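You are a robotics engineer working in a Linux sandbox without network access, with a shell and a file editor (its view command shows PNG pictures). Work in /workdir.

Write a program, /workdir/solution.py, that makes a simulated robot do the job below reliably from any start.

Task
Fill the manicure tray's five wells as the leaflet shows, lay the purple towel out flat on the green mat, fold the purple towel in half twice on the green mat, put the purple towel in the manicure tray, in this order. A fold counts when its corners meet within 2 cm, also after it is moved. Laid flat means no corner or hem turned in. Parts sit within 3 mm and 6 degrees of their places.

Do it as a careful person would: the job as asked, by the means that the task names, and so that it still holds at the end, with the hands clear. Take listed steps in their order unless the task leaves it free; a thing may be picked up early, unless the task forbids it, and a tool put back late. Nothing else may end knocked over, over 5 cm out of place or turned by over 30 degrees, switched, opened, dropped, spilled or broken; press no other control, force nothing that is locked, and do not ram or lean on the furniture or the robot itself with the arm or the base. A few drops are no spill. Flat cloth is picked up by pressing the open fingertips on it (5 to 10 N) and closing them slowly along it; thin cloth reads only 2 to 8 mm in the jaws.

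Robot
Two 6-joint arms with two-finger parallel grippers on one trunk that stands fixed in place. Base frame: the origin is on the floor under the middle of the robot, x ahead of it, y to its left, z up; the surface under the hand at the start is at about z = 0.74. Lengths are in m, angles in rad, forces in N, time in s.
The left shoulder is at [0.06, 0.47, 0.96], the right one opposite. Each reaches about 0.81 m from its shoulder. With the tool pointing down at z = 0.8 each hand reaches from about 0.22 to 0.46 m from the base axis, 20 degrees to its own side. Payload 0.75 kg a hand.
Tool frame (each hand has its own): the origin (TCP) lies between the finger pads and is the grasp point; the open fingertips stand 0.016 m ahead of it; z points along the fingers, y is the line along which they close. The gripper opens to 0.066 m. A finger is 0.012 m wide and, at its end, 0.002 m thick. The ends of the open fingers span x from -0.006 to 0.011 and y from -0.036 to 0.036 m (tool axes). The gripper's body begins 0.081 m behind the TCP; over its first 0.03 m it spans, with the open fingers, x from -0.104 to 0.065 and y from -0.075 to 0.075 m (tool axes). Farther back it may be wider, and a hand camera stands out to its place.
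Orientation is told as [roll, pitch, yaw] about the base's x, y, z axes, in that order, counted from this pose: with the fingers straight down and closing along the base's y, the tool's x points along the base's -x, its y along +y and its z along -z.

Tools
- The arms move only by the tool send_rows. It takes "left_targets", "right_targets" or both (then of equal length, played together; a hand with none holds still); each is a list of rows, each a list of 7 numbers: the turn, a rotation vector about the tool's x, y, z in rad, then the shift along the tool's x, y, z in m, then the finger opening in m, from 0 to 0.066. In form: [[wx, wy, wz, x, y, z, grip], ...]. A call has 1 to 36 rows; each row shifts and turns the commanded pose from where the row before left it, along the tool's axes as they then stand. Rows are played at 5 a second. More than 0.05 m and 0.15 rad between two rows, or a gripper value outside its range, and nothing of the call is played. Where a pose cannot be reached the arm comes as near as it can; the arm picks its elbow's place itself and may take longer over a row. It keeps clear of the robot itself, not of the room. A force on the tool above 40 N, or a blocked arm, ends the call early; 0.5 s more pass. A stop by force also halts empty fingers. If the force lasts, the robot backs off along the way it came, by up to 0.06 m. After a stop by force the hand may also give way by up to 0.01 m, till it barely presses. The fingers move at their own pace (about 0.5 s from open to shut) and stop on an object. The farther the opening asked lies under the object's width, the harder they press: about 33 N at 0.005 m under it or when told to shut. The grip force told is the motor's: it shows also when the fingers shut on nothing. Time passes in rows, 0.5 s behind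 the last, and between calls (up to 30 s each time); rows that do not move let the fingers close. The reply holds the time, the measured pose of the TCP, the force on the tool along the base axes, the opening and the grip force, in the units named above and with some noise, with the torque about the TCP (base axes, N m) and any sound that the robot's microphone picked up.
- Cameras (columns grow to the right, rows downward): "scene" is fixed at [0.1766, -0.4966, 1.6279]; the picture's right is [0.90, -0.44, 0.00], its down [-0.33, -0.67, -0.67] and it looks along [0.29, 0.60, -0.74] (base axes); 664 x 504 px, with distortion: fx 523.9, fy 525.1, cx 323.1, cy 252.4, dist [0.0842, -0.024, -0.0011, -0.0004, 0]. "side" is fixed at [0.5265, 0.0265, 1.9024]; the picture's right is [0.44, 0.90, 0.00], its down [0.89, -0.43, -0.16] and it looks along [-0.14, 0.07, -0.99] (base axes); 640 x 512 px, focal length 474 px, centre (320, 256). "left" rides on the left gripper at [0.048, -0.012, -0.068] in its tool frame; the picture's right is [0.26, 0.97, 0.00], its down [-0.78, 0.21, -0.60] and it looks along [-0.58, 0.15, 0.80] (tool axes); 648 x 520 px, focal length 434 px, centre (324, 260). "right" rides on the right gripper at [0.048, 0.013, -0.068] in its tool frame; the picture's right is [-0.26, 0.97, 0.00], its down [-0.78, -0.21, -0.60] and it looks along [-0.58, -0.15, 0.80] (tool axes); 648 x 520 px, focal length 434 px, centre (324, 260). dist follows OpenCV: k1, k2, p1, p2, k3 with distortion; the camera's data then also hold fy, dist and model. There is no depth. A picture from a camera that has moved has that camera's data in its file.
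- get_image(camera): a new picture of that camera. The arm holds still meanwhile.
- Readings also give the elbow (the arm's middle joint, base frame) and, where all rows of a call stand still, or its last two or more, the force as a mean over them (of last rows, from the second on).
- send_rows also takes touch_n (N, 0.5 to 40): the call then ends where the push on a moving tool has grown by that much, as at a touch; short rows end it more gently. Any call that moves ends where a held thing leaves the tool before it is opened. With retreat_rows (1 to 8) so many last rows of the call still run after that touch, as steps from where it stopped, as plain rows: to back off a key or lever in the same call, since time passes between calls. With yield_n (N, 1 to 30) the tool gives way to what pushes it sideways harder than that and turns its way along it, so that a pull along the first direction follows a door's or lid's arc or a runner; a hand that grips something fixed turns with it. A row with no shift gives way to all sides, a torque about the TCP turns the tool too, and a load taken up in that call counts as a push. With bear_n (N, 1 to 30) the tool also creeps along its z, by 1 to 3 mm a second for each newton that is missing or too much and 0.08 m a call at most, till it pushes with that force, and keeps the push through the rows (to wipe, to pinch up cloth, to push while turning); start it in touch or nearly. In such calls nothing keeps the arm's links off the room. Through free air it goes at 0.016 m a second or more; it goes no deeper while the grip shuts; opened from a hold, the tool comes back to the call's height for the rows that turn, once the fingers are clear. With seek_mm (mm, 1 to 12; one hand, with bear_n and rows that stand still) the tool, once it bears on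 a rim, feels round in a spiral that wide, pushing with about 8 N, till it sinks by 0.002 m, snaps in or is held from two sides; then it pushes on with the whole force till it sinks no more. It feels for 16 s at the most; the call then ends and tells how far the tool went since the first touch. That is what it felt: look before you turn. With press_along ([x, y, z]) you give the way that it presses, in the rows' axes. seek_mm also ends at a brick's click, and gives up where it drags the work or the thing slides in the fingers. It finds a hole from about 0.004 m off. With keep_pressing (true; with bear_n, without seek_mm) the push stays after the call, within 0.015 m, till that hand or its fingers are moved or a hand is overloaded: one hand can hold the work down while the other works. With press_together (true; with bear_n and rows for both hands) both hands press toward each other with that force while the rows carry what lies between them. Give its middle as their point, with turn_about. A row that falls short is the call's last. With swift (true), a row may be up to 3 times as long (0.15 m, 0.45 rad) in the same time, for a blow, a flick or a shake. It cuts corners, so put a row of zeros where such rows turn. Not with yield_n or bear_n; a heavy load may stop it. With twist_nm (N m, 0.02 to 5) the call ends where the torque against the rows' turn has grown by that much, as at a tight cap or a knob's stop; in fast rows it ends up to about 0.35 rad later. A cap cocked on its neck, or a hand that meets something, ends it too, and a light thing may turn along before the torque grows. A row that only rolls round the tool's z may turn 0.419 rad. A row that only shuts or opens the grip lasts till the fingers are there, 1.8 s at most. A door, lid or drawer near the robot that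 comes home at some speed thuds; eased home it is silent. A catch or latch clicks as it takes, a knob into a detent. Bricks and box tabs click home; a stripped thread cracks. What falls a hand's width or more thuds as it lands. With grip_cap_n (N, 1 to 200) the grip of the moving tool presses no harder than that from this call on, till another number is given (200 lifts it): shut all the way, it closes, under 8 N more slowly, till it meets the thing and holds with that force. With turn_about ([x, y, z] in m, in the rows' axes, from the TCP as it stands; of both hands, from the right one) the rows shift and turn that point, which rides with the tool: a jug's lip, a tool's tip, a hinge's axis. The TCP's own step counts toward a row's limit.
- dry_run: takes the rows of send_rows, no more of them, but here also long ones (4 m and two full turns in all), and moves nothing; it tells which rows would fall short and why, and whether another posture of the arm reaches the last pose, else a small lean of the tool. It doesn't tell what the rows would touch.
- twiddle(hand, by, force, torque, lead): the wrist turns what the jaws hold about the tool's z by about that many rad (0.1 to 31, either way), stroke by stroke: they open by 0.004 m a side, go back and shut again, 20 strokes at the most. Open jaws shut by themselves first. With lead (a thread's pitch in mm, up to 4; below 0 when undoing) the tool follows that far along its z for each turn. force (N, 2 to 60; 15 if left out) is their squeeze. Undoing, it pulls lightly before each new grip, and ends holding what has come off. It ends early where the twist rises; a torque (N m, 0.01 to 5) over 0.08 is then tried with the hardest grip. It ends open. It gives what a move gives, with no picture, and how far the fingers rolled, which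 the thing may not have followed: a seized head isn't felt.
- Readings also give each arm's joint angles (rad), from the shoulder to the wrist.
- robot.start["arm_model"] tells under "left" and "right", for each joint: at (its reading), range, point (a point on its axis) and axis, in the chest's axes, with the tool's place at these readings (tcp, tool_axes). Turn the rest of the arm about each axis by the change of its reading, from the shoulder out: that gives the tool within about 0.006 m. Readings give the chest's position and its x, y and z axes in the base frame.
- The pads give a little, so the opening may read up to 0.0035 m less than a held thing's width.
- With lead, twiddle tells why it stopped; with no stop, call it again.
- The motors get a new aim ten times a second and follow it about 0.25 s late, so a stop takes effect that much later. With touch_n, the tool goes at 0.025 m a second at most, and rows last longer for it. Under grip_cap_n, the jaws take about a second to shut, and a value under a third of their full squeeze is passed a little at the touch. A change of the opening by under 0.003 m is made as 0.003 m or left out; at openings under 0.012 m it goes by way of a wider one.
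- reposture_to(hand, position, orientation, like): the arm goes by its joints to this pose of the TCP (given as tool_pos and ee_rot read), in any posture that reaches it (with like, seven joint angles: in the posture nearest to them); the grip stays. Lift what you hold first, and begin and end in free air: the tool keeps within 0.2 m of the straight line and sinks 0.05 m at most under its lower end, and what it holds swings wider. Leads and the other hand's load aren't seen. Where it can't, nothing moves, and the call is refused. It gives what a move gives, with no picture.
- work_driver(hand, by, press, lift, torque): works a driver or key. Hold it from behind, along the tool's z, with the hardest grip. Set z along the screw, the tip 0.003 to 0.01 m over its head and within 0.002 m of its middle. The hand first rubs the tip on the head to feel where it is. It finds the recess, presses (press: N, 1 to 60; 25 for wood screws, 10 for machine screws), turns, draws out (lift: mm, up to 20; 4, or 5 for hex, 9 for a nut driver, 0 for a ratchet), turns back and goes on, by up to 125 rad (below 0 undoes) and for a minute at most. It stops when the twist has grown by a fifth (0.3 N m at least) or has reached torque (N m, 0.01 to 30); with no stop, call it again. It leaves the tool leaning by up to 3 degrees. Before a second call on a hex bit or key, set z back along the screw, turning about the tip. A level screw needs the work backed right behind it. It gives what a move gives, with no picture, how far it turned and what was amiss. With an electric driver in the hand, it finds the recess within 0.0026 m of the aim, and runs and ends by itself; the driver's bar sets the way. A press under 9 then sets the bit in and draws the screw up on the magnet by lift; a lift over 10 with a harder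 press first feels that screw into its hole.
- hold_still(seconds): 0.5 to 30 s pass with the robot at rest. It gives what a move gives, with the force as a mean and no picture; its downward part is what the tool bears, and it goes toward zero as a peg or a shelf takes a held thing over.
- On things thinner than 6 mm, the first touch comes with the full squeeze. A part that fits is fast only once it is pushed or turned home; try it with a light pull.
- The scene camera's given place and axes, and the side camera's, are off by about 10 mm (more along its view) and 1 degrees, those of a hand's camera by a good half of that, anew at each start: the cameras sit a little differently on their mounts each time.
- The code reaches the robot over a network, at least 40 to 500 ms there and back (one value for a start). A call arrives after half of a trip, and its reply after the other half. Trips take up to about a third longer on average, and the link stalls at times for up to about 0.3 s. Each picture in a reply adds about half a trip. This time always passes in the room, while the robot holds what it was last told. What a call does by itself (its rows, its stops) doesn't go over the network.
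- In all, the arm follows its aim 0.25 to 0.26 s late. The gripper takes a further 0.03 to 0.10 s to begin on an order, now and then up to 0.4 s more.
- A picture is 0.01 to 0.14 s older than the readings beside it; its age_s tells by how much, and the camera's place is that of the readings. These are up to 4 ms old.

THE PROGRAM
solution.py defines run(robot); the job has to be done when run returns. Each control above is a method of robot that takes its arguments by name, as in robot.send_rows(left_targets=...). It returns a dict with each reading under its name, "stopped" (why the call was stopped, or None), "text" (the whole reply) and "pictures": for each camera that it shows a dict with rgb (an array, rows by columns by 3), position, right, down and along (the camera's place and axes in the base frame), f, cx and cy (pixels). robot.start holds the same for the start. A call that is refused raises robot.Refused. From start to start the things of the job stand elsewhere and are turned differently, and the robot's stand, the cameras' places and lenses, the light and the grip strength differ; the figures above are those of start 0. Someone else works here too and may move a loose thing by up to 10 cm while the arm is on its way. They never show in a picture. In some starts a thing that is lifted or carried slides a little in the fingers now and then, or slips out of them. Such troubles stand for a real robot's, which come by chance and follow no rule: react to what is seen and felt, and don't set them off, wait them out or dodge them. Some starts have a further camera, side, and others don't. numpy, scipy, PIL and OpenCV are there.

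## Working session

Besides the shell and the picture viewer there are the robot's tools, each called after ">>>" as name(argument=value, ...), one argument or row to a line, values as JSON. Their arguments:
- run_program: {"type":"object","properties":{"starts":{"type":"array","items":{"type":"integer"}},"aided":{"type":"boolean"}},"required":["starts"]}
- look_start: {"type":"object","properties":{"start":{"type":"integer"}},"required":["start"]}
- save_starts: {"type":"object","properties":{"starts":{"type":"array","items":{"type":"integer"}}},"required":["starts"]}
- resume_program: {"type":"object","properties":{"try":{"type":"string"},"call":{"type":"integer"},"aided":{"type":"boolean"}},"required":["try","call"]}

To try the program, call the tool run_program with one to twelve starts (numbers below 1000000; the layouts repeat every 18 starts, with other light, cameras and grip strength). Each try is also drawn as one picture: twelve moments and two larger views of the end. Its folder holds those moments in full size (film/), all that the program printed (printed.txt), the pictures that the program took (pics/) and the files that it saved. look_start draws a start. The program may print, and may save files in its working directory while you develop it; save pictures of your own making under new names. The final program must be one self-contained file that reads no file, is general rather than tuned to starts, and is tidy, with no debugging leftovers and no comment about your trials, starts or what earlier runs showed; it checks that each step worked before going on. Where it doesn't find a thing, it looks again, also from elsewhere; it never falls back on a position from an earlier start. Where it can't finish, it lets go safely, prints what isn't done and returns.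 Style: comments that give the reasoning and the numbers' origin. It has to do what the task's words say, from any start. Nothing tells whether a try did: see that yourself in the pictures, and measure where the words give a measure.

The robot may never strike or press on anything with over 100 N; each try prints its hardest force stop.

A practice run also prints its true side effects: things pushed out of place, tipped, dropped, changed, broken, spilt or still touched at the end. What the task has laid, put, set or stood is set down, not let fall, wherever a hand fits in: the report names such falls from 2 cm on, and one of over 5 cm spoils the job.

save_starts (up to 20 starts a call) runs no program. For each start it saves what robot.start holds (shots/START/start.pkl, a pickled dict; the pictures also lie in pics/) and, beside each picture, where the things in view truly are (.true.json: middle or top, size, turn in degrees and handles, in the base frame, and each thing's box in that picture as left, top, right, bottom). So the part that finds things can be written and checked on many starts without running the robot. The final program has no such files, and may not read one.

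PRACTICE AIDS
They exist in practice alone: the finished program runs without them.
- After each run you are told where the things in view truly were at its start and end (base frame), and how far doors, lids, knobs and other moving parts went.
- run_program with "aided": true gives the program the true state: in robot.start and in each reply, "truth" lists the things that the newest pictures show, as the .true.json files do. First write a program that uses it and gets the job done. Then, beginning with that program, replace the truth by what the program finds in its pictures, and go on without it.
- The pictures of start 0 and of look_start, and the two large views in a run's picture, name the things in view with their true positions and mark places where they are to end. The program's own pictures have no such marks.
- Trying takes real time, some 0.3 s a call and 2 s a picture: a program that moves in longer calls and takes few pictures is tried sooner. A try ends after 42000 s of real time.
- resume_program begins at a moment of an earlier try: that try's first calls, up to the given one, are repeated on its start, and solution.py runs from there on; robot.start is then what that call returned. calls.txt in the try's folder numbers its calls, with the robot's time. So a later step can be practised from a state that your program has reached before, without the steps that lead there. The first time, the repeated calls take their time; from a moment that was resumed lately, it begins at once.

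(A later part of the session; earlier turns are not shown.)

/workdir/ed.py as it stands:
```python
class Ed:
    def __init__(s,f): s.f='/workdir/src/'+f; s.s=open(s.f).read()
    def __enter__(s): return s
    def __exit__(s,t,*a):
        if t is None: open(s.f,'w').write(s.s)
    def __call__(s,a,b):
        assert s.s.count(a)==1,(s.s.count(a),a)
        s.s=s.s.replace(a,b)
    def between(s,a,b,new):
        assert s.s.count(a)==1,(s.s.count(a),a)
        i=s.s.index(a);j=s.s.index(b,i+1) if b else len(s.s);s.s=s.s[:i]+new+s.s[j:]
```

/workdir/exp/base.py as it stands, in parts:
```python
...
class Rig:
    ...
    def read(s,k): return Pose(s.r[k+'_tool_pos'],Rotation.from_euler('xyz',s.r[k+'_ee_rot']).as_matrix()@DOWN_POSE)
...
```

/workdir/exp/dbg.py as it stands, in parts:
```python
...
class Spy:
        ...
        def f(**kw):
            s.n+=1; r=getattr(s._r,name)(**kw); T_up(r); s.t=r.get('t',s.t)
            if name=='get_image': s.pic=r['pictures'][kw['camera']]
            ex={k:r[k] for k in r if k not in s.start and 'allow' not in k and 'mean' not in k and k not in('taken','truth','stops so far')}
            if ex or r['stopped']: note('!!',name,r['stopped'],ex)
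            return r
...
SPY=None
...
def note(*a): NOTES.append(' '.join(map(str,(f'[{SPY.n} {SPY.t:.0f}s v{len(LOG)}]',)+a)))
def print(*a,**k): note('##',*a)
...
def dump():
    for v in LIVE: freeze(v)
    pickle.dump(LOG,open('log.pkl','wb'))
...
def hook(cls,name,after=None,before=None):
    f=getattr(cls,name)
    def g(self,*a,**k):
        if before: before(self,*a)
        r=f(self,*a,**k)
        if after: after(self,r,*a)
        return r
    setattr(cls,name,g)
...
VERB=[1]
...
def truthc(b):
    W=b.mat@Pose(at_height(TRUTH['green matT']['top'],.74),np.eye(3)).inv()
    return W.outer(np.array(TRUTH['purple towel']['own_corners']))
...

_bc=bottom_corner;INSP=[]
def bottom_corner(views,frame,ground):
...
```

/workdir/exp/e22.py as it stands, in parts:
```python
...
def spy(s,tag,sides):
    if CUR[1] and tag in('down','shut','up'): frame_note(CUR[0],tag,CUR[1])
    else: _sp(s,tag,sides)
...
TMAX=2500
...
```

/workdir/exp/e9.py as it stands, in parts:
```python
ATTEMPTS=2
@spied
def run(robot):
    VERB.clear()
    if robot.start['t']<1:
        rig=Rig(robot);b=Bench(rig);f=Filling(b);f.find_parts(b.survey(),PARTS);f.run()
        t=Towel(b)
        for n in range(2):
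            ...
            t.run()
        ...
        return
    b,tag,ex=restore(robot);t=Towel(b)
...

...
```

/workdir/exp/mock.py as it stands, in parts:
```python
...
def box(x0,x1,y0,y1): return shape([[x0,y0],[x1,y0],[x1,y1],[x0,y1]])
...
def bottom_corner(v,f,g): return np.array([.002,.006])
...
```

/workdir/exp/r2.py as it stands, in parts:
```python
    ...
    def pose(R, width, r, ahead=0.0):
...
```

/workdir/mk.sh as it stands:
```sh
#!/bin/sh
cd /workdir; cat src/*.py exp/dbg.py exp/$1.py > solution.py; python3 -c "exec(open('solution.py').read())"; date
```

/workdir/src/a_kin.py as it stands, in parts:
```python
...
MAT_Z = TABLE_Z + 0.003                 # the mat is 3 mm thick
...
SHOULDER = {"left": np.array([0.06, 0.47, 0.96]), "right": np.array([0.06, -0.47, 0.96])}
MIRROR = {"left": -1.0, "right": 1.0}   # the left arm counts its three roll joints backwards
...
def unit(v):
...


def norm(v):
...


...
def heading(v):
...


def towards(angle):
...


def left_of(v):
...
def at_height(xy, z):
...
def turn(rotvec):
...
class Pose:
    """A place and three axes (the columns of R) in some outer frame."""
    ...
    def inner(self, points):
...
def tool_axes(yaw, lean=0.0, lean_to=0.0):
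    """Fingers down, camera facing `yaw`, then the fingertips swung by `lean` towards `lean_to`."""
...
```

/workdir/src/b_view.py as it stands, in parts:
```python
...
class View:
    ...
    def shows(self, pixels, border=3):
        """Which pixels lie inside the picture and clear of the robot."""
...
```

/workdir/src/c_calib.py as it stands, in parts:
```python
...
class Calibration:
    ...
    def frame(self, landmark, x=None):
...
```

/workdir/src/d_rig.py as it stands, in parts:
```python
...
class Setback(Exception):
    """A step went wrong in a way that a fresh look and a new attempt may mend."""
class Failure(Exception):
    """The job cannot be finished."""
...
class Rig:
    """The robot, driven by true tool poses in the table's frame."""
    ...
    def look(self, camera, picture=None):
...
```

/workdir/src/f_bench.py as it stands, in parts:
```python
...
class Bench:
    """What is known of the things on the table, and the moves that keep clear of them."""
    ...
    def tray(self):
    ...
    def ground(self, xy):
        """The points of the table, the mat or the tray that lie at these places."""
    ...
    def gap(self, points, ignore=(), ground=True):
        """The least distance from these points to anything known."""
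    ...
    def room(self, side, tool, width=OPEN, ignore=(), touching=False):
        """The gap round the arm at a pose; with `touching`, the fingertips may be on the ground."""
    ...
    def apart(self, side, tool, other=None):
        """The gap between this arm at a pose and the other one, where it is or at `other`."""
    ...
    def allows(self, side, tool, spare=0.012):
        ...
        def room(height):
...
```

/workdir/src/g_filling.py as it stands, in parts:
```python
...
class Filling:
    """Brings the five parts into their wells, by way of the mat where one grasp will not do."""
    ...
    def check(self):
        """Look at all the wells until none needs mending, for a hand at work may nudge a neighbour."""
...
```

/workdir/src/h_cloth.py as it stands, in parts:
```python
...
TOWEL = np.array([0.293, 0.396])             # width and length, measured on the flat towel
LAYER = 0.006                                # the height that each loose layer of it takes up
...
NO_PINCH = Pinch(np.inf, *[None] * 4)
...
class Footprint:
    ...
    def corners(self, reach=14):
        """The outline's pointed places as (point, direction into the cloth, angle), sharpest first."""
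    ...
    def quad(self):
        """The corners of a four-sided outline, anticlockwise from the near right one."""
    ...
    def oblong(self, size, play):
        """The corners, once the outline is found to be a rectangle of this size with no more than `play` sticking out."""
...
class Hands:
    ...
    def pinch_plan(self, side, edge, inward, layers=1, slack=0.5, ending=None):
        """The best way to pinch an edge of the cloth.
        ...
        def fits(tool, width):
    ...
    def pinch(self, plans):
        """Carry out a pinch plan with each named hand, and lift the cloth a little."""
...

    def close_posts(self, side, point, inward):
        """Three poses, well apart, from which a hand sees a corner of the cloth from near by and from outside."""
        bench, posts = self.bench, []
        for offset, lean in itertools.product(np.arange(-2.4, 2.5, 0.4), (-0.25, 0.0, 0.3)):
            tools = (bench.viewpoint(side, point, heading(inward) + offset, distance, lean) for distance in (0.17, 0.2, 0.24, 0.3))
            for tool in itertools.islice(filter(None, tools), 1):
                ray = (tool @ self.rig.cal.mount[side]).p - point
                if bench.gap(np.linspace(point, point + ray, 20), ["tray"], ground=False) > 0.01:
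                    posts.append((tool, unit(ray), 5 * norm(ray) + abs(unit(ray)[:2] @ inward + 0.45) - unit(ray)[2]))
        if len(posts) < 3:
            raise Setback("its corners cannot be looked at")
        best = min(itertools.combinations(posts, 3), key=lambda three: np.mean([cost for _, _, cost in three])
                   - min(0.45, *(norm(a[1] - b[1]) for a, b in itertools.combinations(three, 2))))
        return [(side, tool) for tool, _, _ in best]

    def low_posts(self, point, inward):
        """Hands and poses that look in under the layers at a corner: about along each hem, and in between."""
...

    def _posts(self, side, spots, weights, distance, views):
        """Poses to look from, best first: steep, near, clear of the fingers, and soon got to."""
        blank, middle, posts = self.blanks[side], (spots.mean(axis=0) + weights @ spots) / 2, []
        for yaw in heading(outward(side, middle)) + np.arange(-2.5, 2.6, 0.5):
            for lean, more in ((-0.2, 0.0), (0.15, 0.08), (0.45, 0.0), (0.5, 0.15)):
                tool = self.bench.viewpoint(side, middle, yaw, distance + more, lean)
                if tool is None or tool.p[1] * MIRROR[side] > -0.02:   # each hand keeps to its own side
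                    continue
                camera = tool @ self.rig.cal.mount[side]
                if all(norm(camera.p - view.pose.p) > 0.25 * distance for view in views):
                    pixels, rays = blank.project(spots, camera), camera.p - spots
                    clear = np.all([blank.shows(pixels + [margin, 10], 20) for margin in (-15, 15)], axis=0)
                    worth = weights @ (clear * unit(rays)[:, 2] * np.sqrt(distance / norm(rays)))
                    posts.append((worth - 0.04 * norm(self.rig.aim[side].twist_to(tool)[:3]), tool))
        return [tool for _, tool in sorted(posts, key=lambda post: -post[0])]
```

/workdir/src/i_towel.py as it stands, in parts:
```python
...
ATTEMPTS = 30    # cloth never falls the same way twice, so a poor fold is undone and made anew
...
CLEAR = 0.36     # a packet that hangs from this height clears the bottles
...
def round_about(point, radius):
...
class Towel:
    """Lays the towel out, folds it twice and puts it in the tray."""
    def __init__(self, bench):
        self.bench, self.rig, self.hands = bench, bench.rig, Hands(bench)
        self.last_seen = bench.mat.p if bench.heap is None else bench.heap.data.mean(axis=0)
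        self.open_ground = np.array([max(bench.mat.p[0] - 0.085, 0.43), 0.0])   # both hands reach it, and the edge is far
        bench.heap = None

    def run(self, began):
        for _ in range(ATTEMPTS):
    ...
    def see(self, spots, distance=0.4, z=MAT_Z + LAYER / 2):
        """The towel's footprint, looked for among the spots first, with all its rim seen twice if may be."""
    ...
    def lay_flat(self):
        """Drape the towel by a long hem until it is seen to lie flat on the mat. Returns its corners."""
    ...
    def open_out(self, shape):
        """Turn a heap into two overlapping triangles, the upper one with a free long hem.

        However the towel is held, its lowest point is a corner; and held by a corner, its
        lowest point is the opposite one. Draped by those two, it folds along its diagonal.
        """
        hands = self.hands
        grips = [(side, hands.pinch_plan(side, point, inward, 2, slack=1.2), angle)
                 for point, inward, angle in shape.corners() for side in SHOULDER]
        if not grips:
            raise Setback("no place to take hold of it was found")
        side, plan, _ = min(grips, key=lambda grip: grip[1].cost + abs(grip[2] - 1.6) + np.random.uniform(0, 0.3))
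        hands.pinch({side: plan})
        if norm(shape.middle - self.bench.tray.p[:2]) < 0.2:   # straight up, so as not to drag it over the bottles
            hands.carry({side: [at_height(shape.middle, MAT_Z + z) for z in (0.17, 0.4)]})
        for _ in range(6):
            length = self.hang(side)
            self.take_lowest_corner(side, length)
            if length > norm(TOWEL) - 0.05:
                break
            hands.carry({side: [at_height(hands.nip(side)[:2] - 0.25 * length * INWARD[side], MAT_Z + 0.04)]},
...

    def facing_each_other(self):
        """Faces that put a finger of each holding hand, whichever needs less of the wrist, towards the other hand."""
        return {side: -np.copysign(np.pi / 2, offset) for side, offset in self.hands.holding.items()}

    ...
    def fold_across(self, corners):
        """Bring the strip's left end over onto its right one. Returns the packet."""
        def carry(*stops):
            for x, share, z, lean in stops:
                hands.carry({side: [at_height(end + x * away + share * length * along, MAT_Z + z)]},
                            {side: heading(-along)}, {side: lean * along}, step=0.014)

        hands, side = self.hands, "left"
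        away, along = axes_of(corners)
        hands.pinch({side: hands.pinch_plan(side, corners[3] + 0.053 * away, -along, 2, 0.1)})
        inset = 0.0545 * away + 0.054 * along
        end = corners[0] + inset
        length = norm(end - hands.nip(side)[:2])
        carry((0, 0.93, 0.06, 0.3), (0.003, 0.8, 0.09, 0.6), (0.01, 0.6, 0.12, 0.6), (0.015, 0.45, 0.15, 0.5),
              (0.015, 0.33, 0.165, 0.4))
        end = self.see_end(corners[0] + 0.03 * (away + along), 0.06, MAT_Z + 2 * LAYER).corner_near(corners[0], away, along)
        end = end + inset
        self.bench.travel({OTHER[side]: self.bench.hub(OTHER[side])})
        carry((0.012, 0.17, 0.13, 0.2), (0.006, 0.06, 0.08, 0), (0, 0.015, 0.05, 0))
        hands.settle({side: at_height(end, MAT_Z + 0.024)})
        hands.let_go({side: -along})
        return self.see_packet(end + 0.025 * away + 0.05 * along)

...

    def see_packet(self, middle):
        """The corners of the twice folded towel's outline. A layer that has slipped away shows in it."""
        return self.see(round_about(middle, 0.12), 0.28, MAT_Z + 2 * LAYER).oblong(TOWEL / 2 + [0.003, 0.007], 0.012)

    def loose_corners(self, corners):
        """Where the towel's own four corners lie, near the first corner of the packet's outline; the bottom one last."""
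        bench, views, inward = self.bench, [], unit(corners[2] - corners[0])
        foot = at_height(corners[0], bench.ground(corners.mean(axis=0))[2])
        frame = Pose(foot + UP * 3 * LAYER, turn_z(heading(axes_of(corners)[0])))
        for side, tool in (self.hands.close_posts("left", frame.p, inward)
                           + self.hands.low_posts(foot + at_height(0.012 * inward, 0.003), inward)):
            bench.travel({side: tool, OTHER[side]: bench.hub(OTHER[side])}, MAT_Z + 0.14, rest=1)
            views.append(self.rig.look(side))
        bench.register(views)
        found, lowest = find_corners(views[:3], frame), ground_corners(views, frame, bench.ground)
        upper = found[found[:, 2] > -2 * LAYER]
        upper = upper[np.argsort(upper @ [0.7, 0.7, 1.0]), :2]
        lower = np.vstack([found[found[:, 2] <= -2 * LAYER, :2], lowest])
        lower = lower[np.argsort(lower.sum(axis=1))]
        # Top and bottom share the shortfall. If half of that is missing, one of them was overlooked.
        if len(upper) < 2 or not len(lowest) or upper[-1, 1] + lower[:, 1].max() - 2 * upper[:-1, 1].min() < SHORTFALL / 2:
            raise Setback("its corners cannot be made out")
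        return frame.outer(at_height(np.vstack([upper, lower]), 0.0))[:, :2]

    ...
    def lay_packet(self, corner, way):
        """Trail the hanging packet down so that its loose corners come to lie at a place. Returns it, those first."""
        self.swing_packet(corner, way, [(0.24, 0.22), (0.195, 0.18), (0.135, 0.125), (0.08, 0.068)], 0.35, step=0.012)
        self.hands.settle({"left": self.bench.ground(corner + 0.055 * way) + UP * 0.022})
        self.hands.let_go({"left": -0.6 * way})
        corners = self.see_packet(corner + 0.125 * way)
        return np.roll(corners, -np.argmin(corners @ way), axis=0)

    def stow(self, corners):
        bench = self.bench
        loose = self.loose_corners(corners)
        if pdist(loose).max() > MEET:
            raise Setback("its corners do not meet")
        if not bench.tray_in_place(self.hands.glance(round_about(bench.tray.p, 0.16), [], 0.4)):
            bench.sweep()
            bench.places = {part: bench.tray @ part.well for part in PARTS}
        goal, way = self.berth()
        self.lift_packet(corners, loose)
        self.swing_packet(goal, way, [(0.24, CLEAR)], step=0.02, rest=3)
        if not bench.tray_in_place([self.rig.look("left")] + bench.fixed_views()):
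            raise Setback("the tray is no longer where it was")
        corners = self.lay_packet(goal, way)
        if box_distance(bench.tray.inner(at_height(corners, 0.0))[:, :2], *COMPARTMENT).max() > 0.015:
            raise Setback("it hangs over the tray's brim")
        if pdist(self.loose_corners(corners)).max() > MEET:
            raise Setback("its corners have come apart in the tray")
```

```bash
cd /workdir && python3 - <<'E'
from ed import Ed
with Ed('i_towel.py') as r:
    r('''        bench.heap = None

''','''        self.loose_end = np.full(2, np.inf)   # where the towel's own corners lie while it is folded twice
        bench.heap = None

''')
    r.between('''        grips = [(side, hands.pinch_plan''','''        hands.pinch({side: plan})''','''        side, plan = self.first_pinch(shape)
''')
    r('''    def facing_each_other(self):''','''    def first_pinch(self, shape):
        """The hand and the plan by which to lift a heap. Chance decides between like ones, so that no failure recurs."""
        choices = [(np.inf, "left", NO_PINCH)]
        for (point, inward, angle), side in itertools.product(shape.corners(), SHOULDER):
            if norm(point - self.loose_end) < 0.05:   # with both fingertips on a packet, only its top layers come up
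                bonus, plan = 2.0, self.hands.pinch_plan(side, point + 0.018 * inward, inward, slack=1.2)
            else:
                bonus, plan = np.random.uniform(0, 0.3), self.hands.pinch_plan(side, point, inward, 2, slack=1.2)
            choices.append((plan.cost + abs(angle - np.pi / 2) - bonus, side, plan))
        self.loose_end = np.full(2, np.inf)
        return min(choices, key=lambda choice: choice[0])[1:]

    def facing_each_other(self):''')
    r('return self.see_packet(end + 0.025 * away + 0.05 * along)','return self.see_packet(end + 0.02 * away + 0.045 * along)')
    r.between('''    def see_packet(self''','''    def loose_corners''','''    def see_packet(self, middle, way=(1.0, 1.0)):
        """The corners of the twice folded towel's outline, from the loose end, where `way` leads into the cloth."""
        shape = self.see(round_about(middle, 0.12), 0.28, MAT_Z + 2 * LAYER)
        first = np.argmin(shape.quad() @ way)
        self.loose_end = shape.quad()[first]
        # The layers' fair play makes it a little larger than a quarter. One that has slipped away shows.
        return np.roll(shape.oblong(TOWEL / 2 + [0.003, 0.007], 0.012), -first, axis=0)

''')
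    r('''        corners = self.see_packet(corner + 0.125 * way)
        return np.roll(corners, -np.argmin(corners @ way), axis=0)
''','''        return self.see_packet(corner + 0.125 * way, way)
''')
s=open('exp/dbg.py').read()
i=s.index('_bc=bottom_corner')
s=s[:i]+'''_bc=ground_corners;INSP=[]
def ground_corners(views,frame,ground):
    b=ground.__self__
    if 'order' in TRUTH: INSP.append(dict(v=[v.idx for v in views],frame=(frame.p,frame.R),T=frame.inner(truthc(b)[TRUTH['order']]),x=b.cal.x.copy(),slot=b.cal.slot));pickle.dump(INSP,open('insp.pkl','wb'))
    r=_bc(views,frame,ground);note('bottom',*(r*1000).round(),'views',*['%s%d/%d'%(v.camera[0],np.degrees(heading(-frame.inner(v.pose.p))),np.degrees(np.arcsin(unit(frame.inner(v.pose.p)+[0,0,.018])[2]))) for v in views]);return r
hook(Hands,'press_down',lambda s,r,t,h:s.spy('down',t))
hook(Hands,'pinch',lambda s,r,p:s.spy('up',p))
hook(Hands,'settle',lambda s,r,p:s.spy('laid',p))
'''
open('exp/dbg.py','w').write(s)
E
cat > exp/e23.py <<'E'
SPYPICS=[];TMAX=2600;ATTEMPTS=30
def _pd(s):
    if SPY.t>TMAX-350 and not s.hands.holding: raise Failure('time')
hook(Towel,'put_down',before=_pd)
hook(Towel,'first_pinch',lambda s,r,f:note('first',r[0],r[1].opening))
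hook(Towel,'lay_packet',lambda s,q,c,w:note('RESULT brim',*(s.bench.tray.inner(at_height(q,0.))[:,:2]*1000).round(),'land',(q[0]-c)@np.array([w,left_of(w)]).T*1000))
@spied
def run(robot):
    VERB.clear()
    b=Bench(Rig(robot));f=Filling(b);f.run();t=Towel(b)
    try:
        while True: t.run(time.monotonic());note('RESULT ACCEPT %.1f'%(pdist(truthc(b)[:,:2]).max()*1000));f.check()
    except Failure as e: note('##',e)
E
cat exp/mock.py
```

```text
from dev import *
import time,sys,traceback
exec(lib());ATTEMPTS=1
np.set_printoptions(precision=3,suppress=True,linewidth=200)
class Fake:
    class Refused(Exception): pass
    def __init__(s,st):
        s.start=st;s.r={k:v for k,v in st.items() if k!='pictures'};s.p={k:read_pose(st,k) for k in SHOULDER};s.t=0;s.worst={};s.tag=''
    def send_rows(s,**kw):
        n=0;T={k:kw[k+'_targets'] for k in SHOULDER if k+'_targets' in kw};n=len(next(iter(T.values())))
        tag='/'.join(f.name for f in traceback.extract_stack()[1:-3])[-45:]
        for i in range(n):
            for k in T:
                r=np.array(T[k][i]);assert norm(r[:3])<=.15 and norm(r[3:6])<=.05 and 0<=r[6]<=.066,r
                q0=joints_for(k,s.p[k]);s.p[k]=s.p[k]@Pose(r[3:6],turn(r[:3]));s.r[k+'_width']=max(r[6],.008)
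                q=joints_for(k,s.p[k])
                for nm,val,lim in(('room',B.room(k,s.p[k],r[6],['tray'],True),.004),('jump',-abs(q-q0).max(),-.7),('reach',reachable(k,s.p[k],-.004,RESERVE+.01)*1.,.5),('apart',B.apart(k,s.p[k],s.p[OTHER[k]]),.04)):
                    if val<lim: s.worst[nm,k,tag]=min(s.worst.get((nm,k,tag),9),round(float(val),3))
                s.r[k+'_joint angles']=np.insert(q,2,0);s.r[k+'_tool_pos']=s.p[k].p;s.r[k+'_ee_rot']=Rotation.from_matrix(s.p[k].R@DOWN_POSE).as_euler('xyz')
        s.t+=n/5+.6;s.r['stopped']=None;return dict(s.r)
    def reposture_to(s,**k): s.r['stopped']=None;return dict(s.r)
    def get_image(s,camera): return s.start
def shape(P):
    f=Footprint.__new__(Footprint);f.views=[];f.z=MAT_Z;f.grid=Grid(*WORK_AREA,.002);m=np.zeros(f.grid.shape,np.uint8)
    cv2.fillPoly(m,[f.grid.cells(np.array(P)).round().astype(np.int32)],1);f.mask=m>0;f.area=m.sum()*4e-6;f.middle=f.grid.xy[f.mask].mean(0);f.outline=f.grid.points(outlines(f.mask,1.)[0][0]);return f
def box(x0,x1,y0,y1): return shape([[x0,y0],[x1,y0],[x1,y1],[x0,y1]])
Bench.register=Bench.tray_in_place=lambda s,v:True
MM=[]
def bottom_corner(v,f,g): return np.array([.002,.006])
def find_corners(v,f): return np.array([[0,0,0],[0,.004,-.004],[.003,MM.pop(0),.01]])
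Footprint.covers0=Footprint.covers;Footprint.covers=lambda s,p:s.covers0(p) if np.ndim(p)>1 else False
_cp=Hands.close_posts
def cp(s,k,p,w):
    r=_cp(s,k,p,w);R=[(t@s.rig.cal.mount[k]).p-p for _,t in r]
    if os.environ.get('V')=='2' and p[1]>.35:print(p,w,[[(s.bench.viewpoint(k,p,heading(w)+o,d,0) is not None)*1 for d in (.17,.2,.24,.3)] for o in np.arange(-1.6,1.7,.4)],s.bench.gap(p[None],['tray'],False))
    if os.environ.get('V'):print('   posts',k,*['az%d el%d d%d;'%(np.degrees(wrap(heading(-x)-heading(w))),np.degrees(np.arcsin(unit(x)[2])),norm(x)*1000) for x in R])
    return r
Hands.close_posts=cp
if 'ARCH' in globals():
    exec('VAR='+open('exp/e9.py').read().split('VAR=')[1]);globals().update(VAR[int(os.environ.get('A',0))])
for st_i in map(int,os.environ['S'].split()):
    st,seen=load(st_i);rb=Fake(st);rig=Rig(rb);B=Bench(rig);t0=time.time()
    mx,my=seen['green matT']['top'][:2];tr=seen['manicure tray']
    rig.cal.put('mat',np.array([mx,my,0]));rig.cal.put('tray',np.r_[tr['centre'][:2],np.radians(tr['yaw'])])
    B.places={p:B.tray@p.well for p in PARTS}
    T=Towel(B);T.last_seen=np.array(seen['purple towel']['centre']);far=min(mx+.146,.685);y=my-.01;e=my-.185;x1=max(mx-.025,.46);sg=(-1)**st_i
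    W=np.array([[.06,.24],[-.15,.05],[-.11,.01],[-.17,-.07],[.06,-.22]])*[1,sg]+[mx,.04]
    Footprint.hem_share=lambda s,a,b:float(min(norm(a-W[3]),norm(b-W[3]))<.02 or s.area>.1)
    c=B.tray.outer([[x,yy,0] for x,yy in((-.105,-.1),(.043,-.1),(.043,.1),(-.105,.1))])[:,:2]
    Q=[shape(np.array(seen['purple towel']['corners'])[:,:2]),shape(W),box(far-.26,far,y-.198,y+.198),box(far-.293,far,y-.198,y+.198),box(x1-.137,x1+.01,my-.19,my+.213),box(x1-.137,x1+.01,e,e+.2),box(x1-.137,x1+.01,my+.02,my+.22),box(x1-.127,x1+.02,my+.02,my+.22),shape(c)]
    x=T.open_ground[0]
    Q2=[shape([[x,.03*g],[x-.08,-.07*g],[x,-.25*g],[x+.08,-.07*g]]) for g in(1,-1)]+[box(x1-.137,x1+.01,e,e+.2)]*4
    def see(spots,d=.4,z=0): T.hands.glance(np.array(spots),[],d);return Q.pop(0)
    def see_end(p,r,z=0): T.hands.glance(round_about(p,r),[],.28);return Q2.pop(0)
    T.see=see;T.see_end=see_end;L=[.36,.47];h0=T.hang
    def hang(k):
        try:h0(k)
        except Setback as ex: assert 'hang' in str(ex),ex
        return L.pop(0)
    T.hang=hang;MM[:]=[.01,.01,.01]
    try: T.stow(T.draw_near(T.fold_across(T.fold_lengthwise(T.lay_flat()))))
    except Exception: print(traceback.format_exc()[-700:])
    print('start',st_i,mx,my,'t %.0f cpu %.0f'%(rb.t,time.time()-t0))
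    for k,v in rb.worst.items(): print('   ',*k,v)
```

```bash
cd /workdir && python3 - <<'E'
s=open('exp/mock.py').read()
s=s.replace("def bottom_corner(v,f,g): return np.array([.002,.006])","def ground_corners(v,f,g):\n    print('   views',*['%s%d/%d/%d'%(w.camera[0],np.degrees(heading(-f.inner(p))),np.degrees(np.arcsin(unit(f.inner(p)+[0,0,.018])[2])),norm(f.inner(p))*1000) for w,p in zip(v,CAM[-len(v):])]);return np.array([[.002,.006]])\nCAM=[];_lk=Rig.look\ndef look(s,k,p=None):\n    if k in SHOULDER: CAM.append((s.aim[k]@s.cal.mount[k]).p)\n    return _lk(s,k,p)\nRig.look=look")
s=s.replace("box(x1-.127,x1+.02,my+.02,my+.22),shape(c)]","shape(c)]")
s=s.replace("T.lay_flat()))))\n","T.lay_flat()))));k,p=T.first_pinch(shape(c));print('   first',k,p.cost,p.opening);T.hands.pinch({k:p})\n")
open('exp/mock.py','w').write(s)
E
nproc; for S in "0 1" "3 9" "12 15" "2 13"; do (S="$S" python3 - < exp/mock.py > "/tmp/mock_$S.txt" 2>&1 &) ; done; sleep 100; cat /tmp/mock_*.txt | cut -c1-170
```

```text
2
   views l54/68/170 l-3/58/169 l105/56/170 l-3/45/144 l72/26/143 l121/25/149
   views l-2/51/169 l44/67/169 l112/67/169 l-23/25/191 l59/26/143 l120/25/149
   first left 0.0 0.038
start 0 0.461 0.17 t 434 cpu 26
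    room left stow/lay_packet/swing_packet/carry -0.001
   views l54/68/170 l-4/58/170 l104/56/169 l-2/37/145 l59/26/143 r108/26/147
   views l95/70/299 l120/49/200 l159/60/239 l131/25/191
   first left 0.01944 0.038
start 1 0.511 0.12 t 420 cpu 38
   views l54/68/169 l-4/58/169 l104/56/169 l-2/37/145 l59/26/143 r108/26/147
   views l41/67/199 l102/49/170 l136/67/169 l80/26/184 l119/25/189
   first left 0.0 0.038
start 12 0.511 0.12 t 426 cpu 30
   views l53/67/169 l-6/60/169 l102/56/169 l-3/45/144 r69/26/183 r109/26/147
   views l16/80/170 l37/57/240 l99/67/199 l-2/25/227 l81/26/144 l109/26/147
   first left 0.0 0.038
start 15 0.461 0.07 t 432 cpu 33
    room left stow/lay_packet/swing_packet/carry 0.001
   views l-3/58/170 l44/67/169 l101/59/170 l-1/26/147 l47/26/143 r109/26/147
   views l7/54/169 l114/61/170 l52/67/169 l19/26/145 l59/26/143 l108/26/147
   first left 0.0 0.038
start 2 0.561 0.07 t 424 cpu 28
    room left stow/swing_packet/carry 0.004
    room left stow/lay_packet/swing_packet/carry -0.003
   views l53/67/169 l-6/60/169 l102/56/169 l-3/45/144 r69/26/183 r109/26/147
   views l108/78/300 l110/47/199 l150/60/239 l131/25/191
   first left 0.01944 0.038
start 13 0.461 0.07 t 417 cpu 38
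   views l-3/58/170 l44/67/169 l101/59/169 l-1/26/147 l47/26/143 r109/26/147
   views l8/53/170 l115/61/169 l53/66/170 l19/26/145 l60/26/143 l99/26/146
   first left 0.0 0.038
start 3 0.561 0.07 t 423 cpu 27
   views l53/67/170 l-5/59/169 l102/56/169 l-2/37/145 l59/26/143 r108/26/147
   views l48/64/199 l103/49/169 l136/67/169 l82/45/182 l118/25/189
   first left 0.0 0.038
start 9 0.511 0.07 t 425 cpu 36
    room left pinch/press_down 0.003
    room left pinch 0.003
```

```bash
cd /workdir && sed -n 40,182p src/a_kin.py
```

```text
def norm(v):
    return np.linalg.norm(v, axis=-1)


def wrap(angle, period=2 * np.pi):
    return (angle + period / 2) % period - period / 2


def heading(v):
    return np.arctan2(v[1], v[0])


def towards(angle):
    return np.array([np.cos(angle), np.sin(angle)])


def left_of(v):
    v = np.asarray(v, float)
    return np.stack([-v[..., 1], v[..., 0]], axis=-1)


def at_height(xy, z):
    xy = np.asarray(xy, float)[..., :2]
    return np.concatenate([xy, np.broadcast_to(np.asarray(z, float)[..., None], xy.shape[:-1] + (1,))], axis=-1)


def turn(rotvec):
    return cv2.Rodrigues(np.asarray(rotvec, float))[0]


def turn_of(matrix):
    return Rotation.from_matrix(matrix).as_rotvec()


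def turn_z(angle):
    return turn(UP * angle)


class Pose:
    """A place and three axes (the columns of R) in some outer frame."""

    def __init__(self, p, R):
        self.p, self.R = np.array(p, float), np.array(R, float)

    def __matmul__(self, other):
        return Pose(self.p + self.R @ other.p, self.R @ other.R)

    def inv(self):
        return Pose(-self.R.T @ self.p, self.R.T)

    def outer(self, points):
        return np.asarray(points) @ self.R.T + self.p

    def inner(self, points):
        return (np.asarray(points) - self.p) @ self.R

    def shifted(self, shift):
        return Pose(self.p + shift, self.R)

    def nudged(self, twist):
        """Turned by twist[:3] about its own origin and shifted by twist[3:], both in outer axes."""
        return Pose(self.p + twist[3:], turn(twist[:3]) @ self.R)

    def twist_to(self, other):
        return np.r_[turn_of(other.R @ self.R.T), other.p - self.p]

    def ahead(self, distance):
        return self.shifted(self.R[:, 2] * distance)

    def blend(self, other, share):
        return Pose(self.p + share * (other.p - self.p), self.R @ turn(share * turn_of(self.R.T @ other.R)))


def tool_axes(yaw, lean=0.0, lean_to=0.0):
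    """Fingers down, camera facing `yaw`, then the fingertips swung by `lean` towards `lean_to`."""
    return turn(lean * np.array([np.sin(lean_to), -np.cos(lean_to), 0.0])) @ turn_z(yaw) @ DOWN_POSE


def joint_frames(side, q):
    """A point on each joint's axis, the axes, and the tool's pose, for six joint angles."""
    m = MIRROR[side]
    chain = (((0, 0, 0), (0, 0, m)), ((0, 0, 0), (0, 1, 0)), (UPPER_ARM, (0, 1, 0)),
             ((0, 0, FOREARM), (0, 0, m)), ((0, 0, 0), (0, 1, 0)), ((0, 0, 0), (0, 0, m)))
    p, R, points, axes = SHOULDER[side], np.eye(3), [], []
    for (link, axis), angle in zip(chain, q):
        p = p + R @ link
        points.append(p)
        axes.append(R @ axis)
        R = R @ turn(np.multiply(axis, angle))
    return np.array(points), np.array(axes), Pose(p + R[:, 2] * HAND, R)


def joints_for(side, pose):
    """Elbow-up joint angles for a tool pose; beyond the arm's length, those of the straight arm."""
    w = pose.p - HAND * pose.R[:, 2] - SHOULDER[side]
    upper, crank = norm(UPPER_ARM), np.arctan2(UPPER_ARM[0], UPPER_ARM[2])
    cos_bend = np.clip((w @ w - upper ** 2 - FOREARM ** 2) / (2 * upper * FOREARM), -1, 1)
    bend, swing = np.arccos(cos_bend), heading(w)
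    lift = (np.arctan2(norm(w[:2]), w[2]) - crank
            - np.arctan2(FOREARM * np.sin(bend), upper + FOREARM * cos_bend))
    R = (turn_z(swing) @ turn([0, lift + bend + crank, 0])).T @ pose.R
    m = MIRROR[side]
    return np.array([m * swing, lift, bend + crank, m * np.arctan2(R[1, 2], R[0, 2]),
                     np.arccos(np.clip(R[2, 2], -1, 1)), m * np.arctan2(R[2, 1], -R[2, 0])])


def outward(side, point):
    """The level direction in which the arm stretches to get to a point."""
    return at_height(unit(np.asarray(point)[:2] - SHOULDER[side][:2]), 0.0)


def reachable(side, pose, spare=0.012, reserve=0.0):
    """Whether the arm gets there with `spare` metres of stretch left for corrections."""
    q = joints_for(side, pose.shifted(outward(side, pose.p) * spare))
    return bool(np.all(q > JOINT_LOW - reserve) and np.all(q < JOINT_HIGH + reserve))


def attainable(side, pose):
    """Whether a pose may be commanded. A straighter arm than this reads false forces, and its elbow may snap through."""
    return reachable(side, pose, 0.004, RESERVE)


def drawn_in(side, pose, spare=0.004):
    """The pose, shifted level towards the shoulder if the arm would else have less than `spare` of its stretch left."""
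    wrist = pose.p - HAND * pose.R[:, 2] - SHOULDER[side]
    reach = np.sqrt(max(0.04, (norm(UPPER_ARM) + FOREARM - spare) ** 2 - wrist[2] ** 2))
    return pose.shifted(at_height(unit(wrist[:2]), 0.0) * min(0.0, reach - norm(wrist[:2])))


def within_reach(side, pose):
    """The pose itself, or else one that is drawn in and turned towards an easy lean as little as need be."""
    if attainable(side, pose):
        return pose
    way = outward(side, pose.p)
    swing = np.cross(pose.R[:, 2], unit(0.7 * way - UP))
    for amount in np.linspace(0.1, 3.0, 60) ** 2:
        for back, share in ((0.05, 0.0), (0.0, 1.0), (0.035, 0.7)):
            nearer = pose.nudged(np.r_[swing * min(share * amount, 1.2), -way * back * amount])
            if attainable(side, nearer):
                return nearer
    return joint_frames(side, np.clip(joints_for(side, pose), JOINT_LOW, JOINT_HIGH))[2]
```

```bash
cd /workdir && python3 - <<'E'
from ed import Ed
with Ed('h_cloth.py') as r:
    r.between('    def close_posts(','    def _posts(','''    def close_posts(self, point, inward):
        """Hands and poses that see a corner of the cloth from near by, from outside and from well apart.

        The first three look down on it. The others, as far as there is room for them, look in under
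        the layers: about along each hem, and in between. A slope of 0.42 rad just clears the tray's brim.
        """
        def ray(off, slope):
            return at_height(np.cos(slope) * towards(heading(inward) + off), -np.sin(slope))

        rays = [ray(off, slope) for off in np.arange(-1.8, 1.9, 0.2) for slope in np.arange(0.42, 1.5, 0.12)]
        posts = []
        for off, slope in ((1.0, 1.02), (0.0, 1.14), (-1.0, 1.02), (-1.0, 0.42), (0.0, 0.42), (1.0, 0.42)):
            misses = norm(np.array(rays) - ray(off, slope))
            nearest = [rays[i] for i in np.argsort(misses) if (rays[i][2] < -0.65 if slope > 1 else misses[i] < 0.42)]
            found = next(((sight, post) for sight in nearest for post in self._posts_along(point, sight)), None)
            if found:
                rays = [other for other in rays if norm(other - found[0]) > 0.33]
                posts.append(found[1])
            elif slope > 1:
                raise Setback("its corners cannot be looked at")
        return posts

    def _posts_along(self, point, sight):
        """The hands and poses that see a point along a line of sight, the nearest and least rolled first."""
        bench, bearing = self.bench, heading(sight)
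        line = np.linspace(point, point - 0.17 * sight, 20)
        if bench.gap(line, ["tray"], ground=False) < 0.012 or bench.gap(line[-1:]) < 0.04:
            return
        # The window is the angle between that line and the fingers.
        for distance, roll, side, window in itertools.product(
                (0.17, 0.22), sorted(np.linspace(-2.4, 2.4, 13), key=abs), SHOULDER, (0.42, 0.68, 0.95)):
            R = turn(roll * sight) @ tool_axes(bearing, np.arccos(-sight[2]) - window, bearing)
            ahead = distance * unit([-np.tan(window), -0.1 * MIRROR[side], 1.0])
            tool = Pose(point - R @ (ahead + self.rig.cal.mount[side].p), R)
            if bench.allows(side, tool, 0.02) and bench.room(side, tool) > 0.022:
                yield side, tool

''')
with Ed('i_towel.py') as r:
    r('''        for side, tool in (self.hands.close_posts("left", frame.p, inward)
                           + self.hands.low_posts(foot + at_height(0.012 * inward, 0.003), inward)):
''','''        for side, tool in self.hands.close_posts(foot + at_height(0.01 * inward, LAYER), inward):
''')
    r('[(0.24, CLEAR)], step','[(0.23, CLEAR)], 0.35, step')
    r('[(0.24, 0.22), (0.195, 0.18)','[(0.23, 0.22), (0.195, 0.18)')
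s=open('exp/mock.py').read()
i=s.index('_cp=Hands');j=s.index("for st_i")
open('exp/mock.py','w').write(s[:i]+s[j:])
s=s[:i]+s[j:]
i=s.index("    try: T.stow");j=s.index("    except Exception: print")
s=s[:i]+"    Q[:]=Q[-1:];T.stow(box(.39,.537,my+.02,my+.22).quad()) if 1 else 0\n    try: k,p=T.first_pinch(shape(c));print('   first',k,p.cost,p.opening);T.hands.pinch({k:p})\n"+s[j:]
s=s.replace("['tray'],True),.004)","['tray'],True),.016)")
open('exp/mock2.py','w').write(s)
E
rm /tmp/mock_*; (S="0 1 3 9 4" python3 - < exp/mock2.py > /tmp/mock_a.txt 2>&1 &) ; S="12 15 14 13 7" python3 - < exp/mock2.py > /tmp/mock_b.txt 2>&1; sleep 10; cat /tmp/mock_*.txt | cut -c1-170
```

```text
   views l126/60/158 l67/68/155 l1/60/156 l-1/26/159 l59/27/156 r107/24/210
   views l126/60/158 l67/68/155 l0/60/156 l-2/33/209 l59/27/156 l119/26/161
   first left 0.0 0.038
start 0 0.461 0.17 t 120 cpu 4
   views l126/60/158 l67/68/155 l1/60/156 l-1/26/159 l59/27/156 r108/24/160
   views l125/58/158 l75/65/154 l10/80/156 l116/25/211
   first left 0.01944 0.038
start 1 0.511 0.12 t 117 cpu 5
    room left stow/lay_packet/let_go 0.015
    room left stow/lay_packet/see_packet/see/glance/travel 0.015
    room left pinch/travel 0.009
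    room left pinch/creep 0.009
    room left pinch/press_down 0.009
    room left pinch 0.01
   views l126/60/158 l67/68/155 l1/60/156 l-1/26/159 l59/29/155 r108/26/159
   views l127/60/158 l68/68/155 l1/60/156 l-2/26/210 l59/27/156 l117/34/209
   first left 0.0 0.038
start 3 0.561 0.07 t 122 cpu 4
   views l126/60/158 l67/68/155 l1/60/156 l-1/26/159 l59/29/155 r108/26/159
   views l126/60/158 l62/65/154 l-20/68/207 l68/38/205 l116/25/211
   first left 0.0 0.038
start 9 0.511 0.07 t 121 cpu 5
    room left pinch/press_down 0.003
    room left pinch 0.003
   views l126/60/158 l67/68/155 l1/60/156 l-1/26/159 l59/27/156 r108/24/160
   views l126/60/158 l67/68/155 l0/60/156 l-2/26/210 l59/27/156 l119/33/160
   first left 0.0 0.038
start 4 0.511 0.12 t 120 cpu 4
   views l126/60/158 l67/68/155 l1/60/156 l-1/26/159 l59/27/156 r108/24/160
   views l126/60/158 l62/65/154 l3/67/206 l71/31/205 l118/25/211
   first left 0.0 0.038
start 12 0.511 0.12 t 117 cpu 4
    room left pinch/press_down 0.005
    room left pinch 0.005
   views l126/60/158 l67/68/155 l1/60/156 l-1/26/159 l59/29/155 r108/26/159
   views l127/60/158 l62/65/154 l4/67/206 l59/26/206 l120/26/161
   first left 0.0 0.038
start 15 0.461 0.07 t 120 cpu 5
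    room left pinch/press_down 0.008
    room left pinch 0.008
   views l126/60/158 l67/68/155 l1/60/156 l-1/26/159 l59/29/155 r108/26/159
   views l126/60/158 l67/68/155 l0/60/156 l-2/26/210 l59/27/156 l116/25/211
   first left 0.0 0.038
start 14 0.561 0.07 t 122 cpu 5
    room left stow/lay_packet/swing_packet/carry 0.015
   views l126/60/158 l67/68/155 l1/60/156 l-1/26/159 l59/29/155 r108/26/159
   views l126/60/158 l62/65/154 l10/80/156 l81/37/205 l118/25/211
   first left 0.01944 0.038
start 13 0.461 0.07 t 122 cpu 5
    room left stow/lay_packet/let_go 0.016
    room left stow/lay_packet/see_packet/see/glance/travel 0.016
    jump left stow/loose_corners/travel -0.736
    room left pinch/travel 0.007
    room left pinch/creep 0.007
    room left pinch/press_down 0.007
    room left pinch 0.008
   views l126/60/158 l67/68/155 l1/60/156 l-1/26/159 l59/29/155 r108/26/159
   views l127/60/158 l68/68/155 l1/60/156 l-1/27/209 l59/27/156 l120/26/161
   first left 0.0 0.038
start 7 0.461 0.07 t 123 cpu 5
```

```bash
cd /workdir && python3 - <<'E'
from ed import Ed
with Ed('h_cloth.py') as r:
    r('''            tool = Pose(point - R @ (ahead + self.rig.cal.mount[side].p), R)
            if bench.allows''','''            R = turn(np.cross(R @ unit(ahead), sight)) @ R
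            tool = Pose(point - R @ (ahead + self.rig.cal.mount[side].p), R)
            if bench.allows''')
    r('((1.0, 1.02), (0.0, 1.14), (-1.0, 1.02), (-1.0, 0.42),','((0.8, 1.02), (0.0, 1.14), (-1.0, 1.02), (-1.2, 0.42),')
    r('''        def fits(tool, width):
            return self.bench.allows(side, tool, 0.008) and self.bench.room(side, tool, width, ["tray"], touching=True) > 0.004
''','''        def room(tool, width):
            return self.bench.room(side, tool, width, ["tray"], touching=True) if self.bench.allows(side, tool, 0.008) else 0.0
''')
    r('''                if fits(wide, opening) and fits(shut, 0.0):
''','''                least = room(wide, opening) and min(room(wide, opening), room(shut, 0.0))
                cost += 30 * max(0.0, 0.02 - least)
                if least > 0.004 and cost < best.cost:
''')
E
(S="0 1 3 9" python3 - < exp/mock2.py > /tmp/mock_a.txt 2>&1 ; S="2" python3 - < exp/mock.py >> /tmp/mock_a.txt 2>&1 ) & S="12 15 13" python3 - < exp/mock2.py > /tmp/mock_b.txt 2>&1;  S="0" python3 - < exp/mock.py >> /tmp/mock_b.txt 2>&1; wait; cat /tmp/mock_*.txt | cut -c1-170
```

```text
   views l104/61/156 l53/69/154 l-9/60/157 l-18/26/162 l53/27/156 r113/26/210
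   views l103/61/156 l53/69/154 l-9/60/157 l-19/33/161 l53/27/156 l113/26/160
   first left 0.0 0.038
start 0 0.461 0.17 t 122 cpu 4
   views l104/61/156 l53/69/154 l-9/60/157 l-18/26/162 l53/27/156 r114/26/160
   views l104/61/156 l53/75/155 l-44/79/158 l113/26/210
   first left 0.054 0.038
start 1 0.511 0.12 t 119 cpu 6
    room left stow/lay_packet/let_go 0.015
    room left stow/lay_packet/see_packet/see/glance/travel 0.015
   views l104/61/156 l53/69/154 l-9/60/157 l-18/26/162 l53/27/156 r114/26/160
   views l104/61/156 l53/69/154 l-9/60/157 l-17/25/212 l53/27/156 l113/32/209
   first left 0.0 0.038
start 3 0.561 0.07 t 121 cpu 5
   views l104/61/156 l53/69/154 l-9/60/157 l-18/26/162 l53/27/156 r114/26/160
   views l104/61/156 l53/69/154 l-32/66/208 l77/33/206 l113/26/160
   first left 0.01944 0.038
start 9 0.511 0.07 t 120 cpu 6
   views l104/61/156 l53/69/154 l-9/60/157 l-18/26/162 l53/27/156 r114/26/160
   views l104/61/156 l53/69/154 l-9/60/157 l-18/25/212 l53/27/156 l113/26/160
   first left 0.0 0.038
start 2 0.561 0.07 t 423 cpu 12
   views l104/61/156 l53/69/154 l-9/60/157 l-18/26/162 l53/27/156 r114/26/160
   views l104/61/156 l53/69/154 l-9/67/207 l65/33/205 l113/26/160
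   first left 0.01944 0.038
start 12 0.511 0.12 t 121 cpu 5
   views l104/61/156 l53/69/154 l-9/60/157 l-18/26/162 l53/27/156 r114/26/160
   views l104/61/156 l53/69/154 l-9/67/207 l53/26/206 l114/26/160
   first left 0.38495808998898656 0.038
start 15 0.461 0.07 t 120 cpu 6
    room left pinch/press_down 0.008
    room left pinch 0.008
   views l104/61/156 l53/69/154 l-9/60/157 l-18/26/162 l53/27/156 r114/26/160
   views l104/61/156 l53/69/154 l-21/80/157 l78/41/155 l113/26/210
   first left 0.054 0.038
start 13 0.461 0.07 t 121 cpu 7
    room left stow/lay_packet/let_go 0.016
    room left stow/lay_packet/see_packet/see/glance/travel 0.016
   views l104/61/156 l53/69/154 l-9/60/157 l-31/46/160 r53/34/155 l114/26/160
   views l103/61/156 l53/69/154 l-9/60/157 l-19/33/161 l53/27/156 l113/26/160
   first left 0.0 0.038
start 0 0.461 0.17 t 431 cpu 12
```

```bash
cd /workdir && ./mk.sh e23 && df -h /workdir | tail -1 && du -sh runs
```

```text
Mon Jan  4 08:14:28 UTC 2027
/dev/vda        252G  8.7G   73G  11% /
6.9G	runs
```

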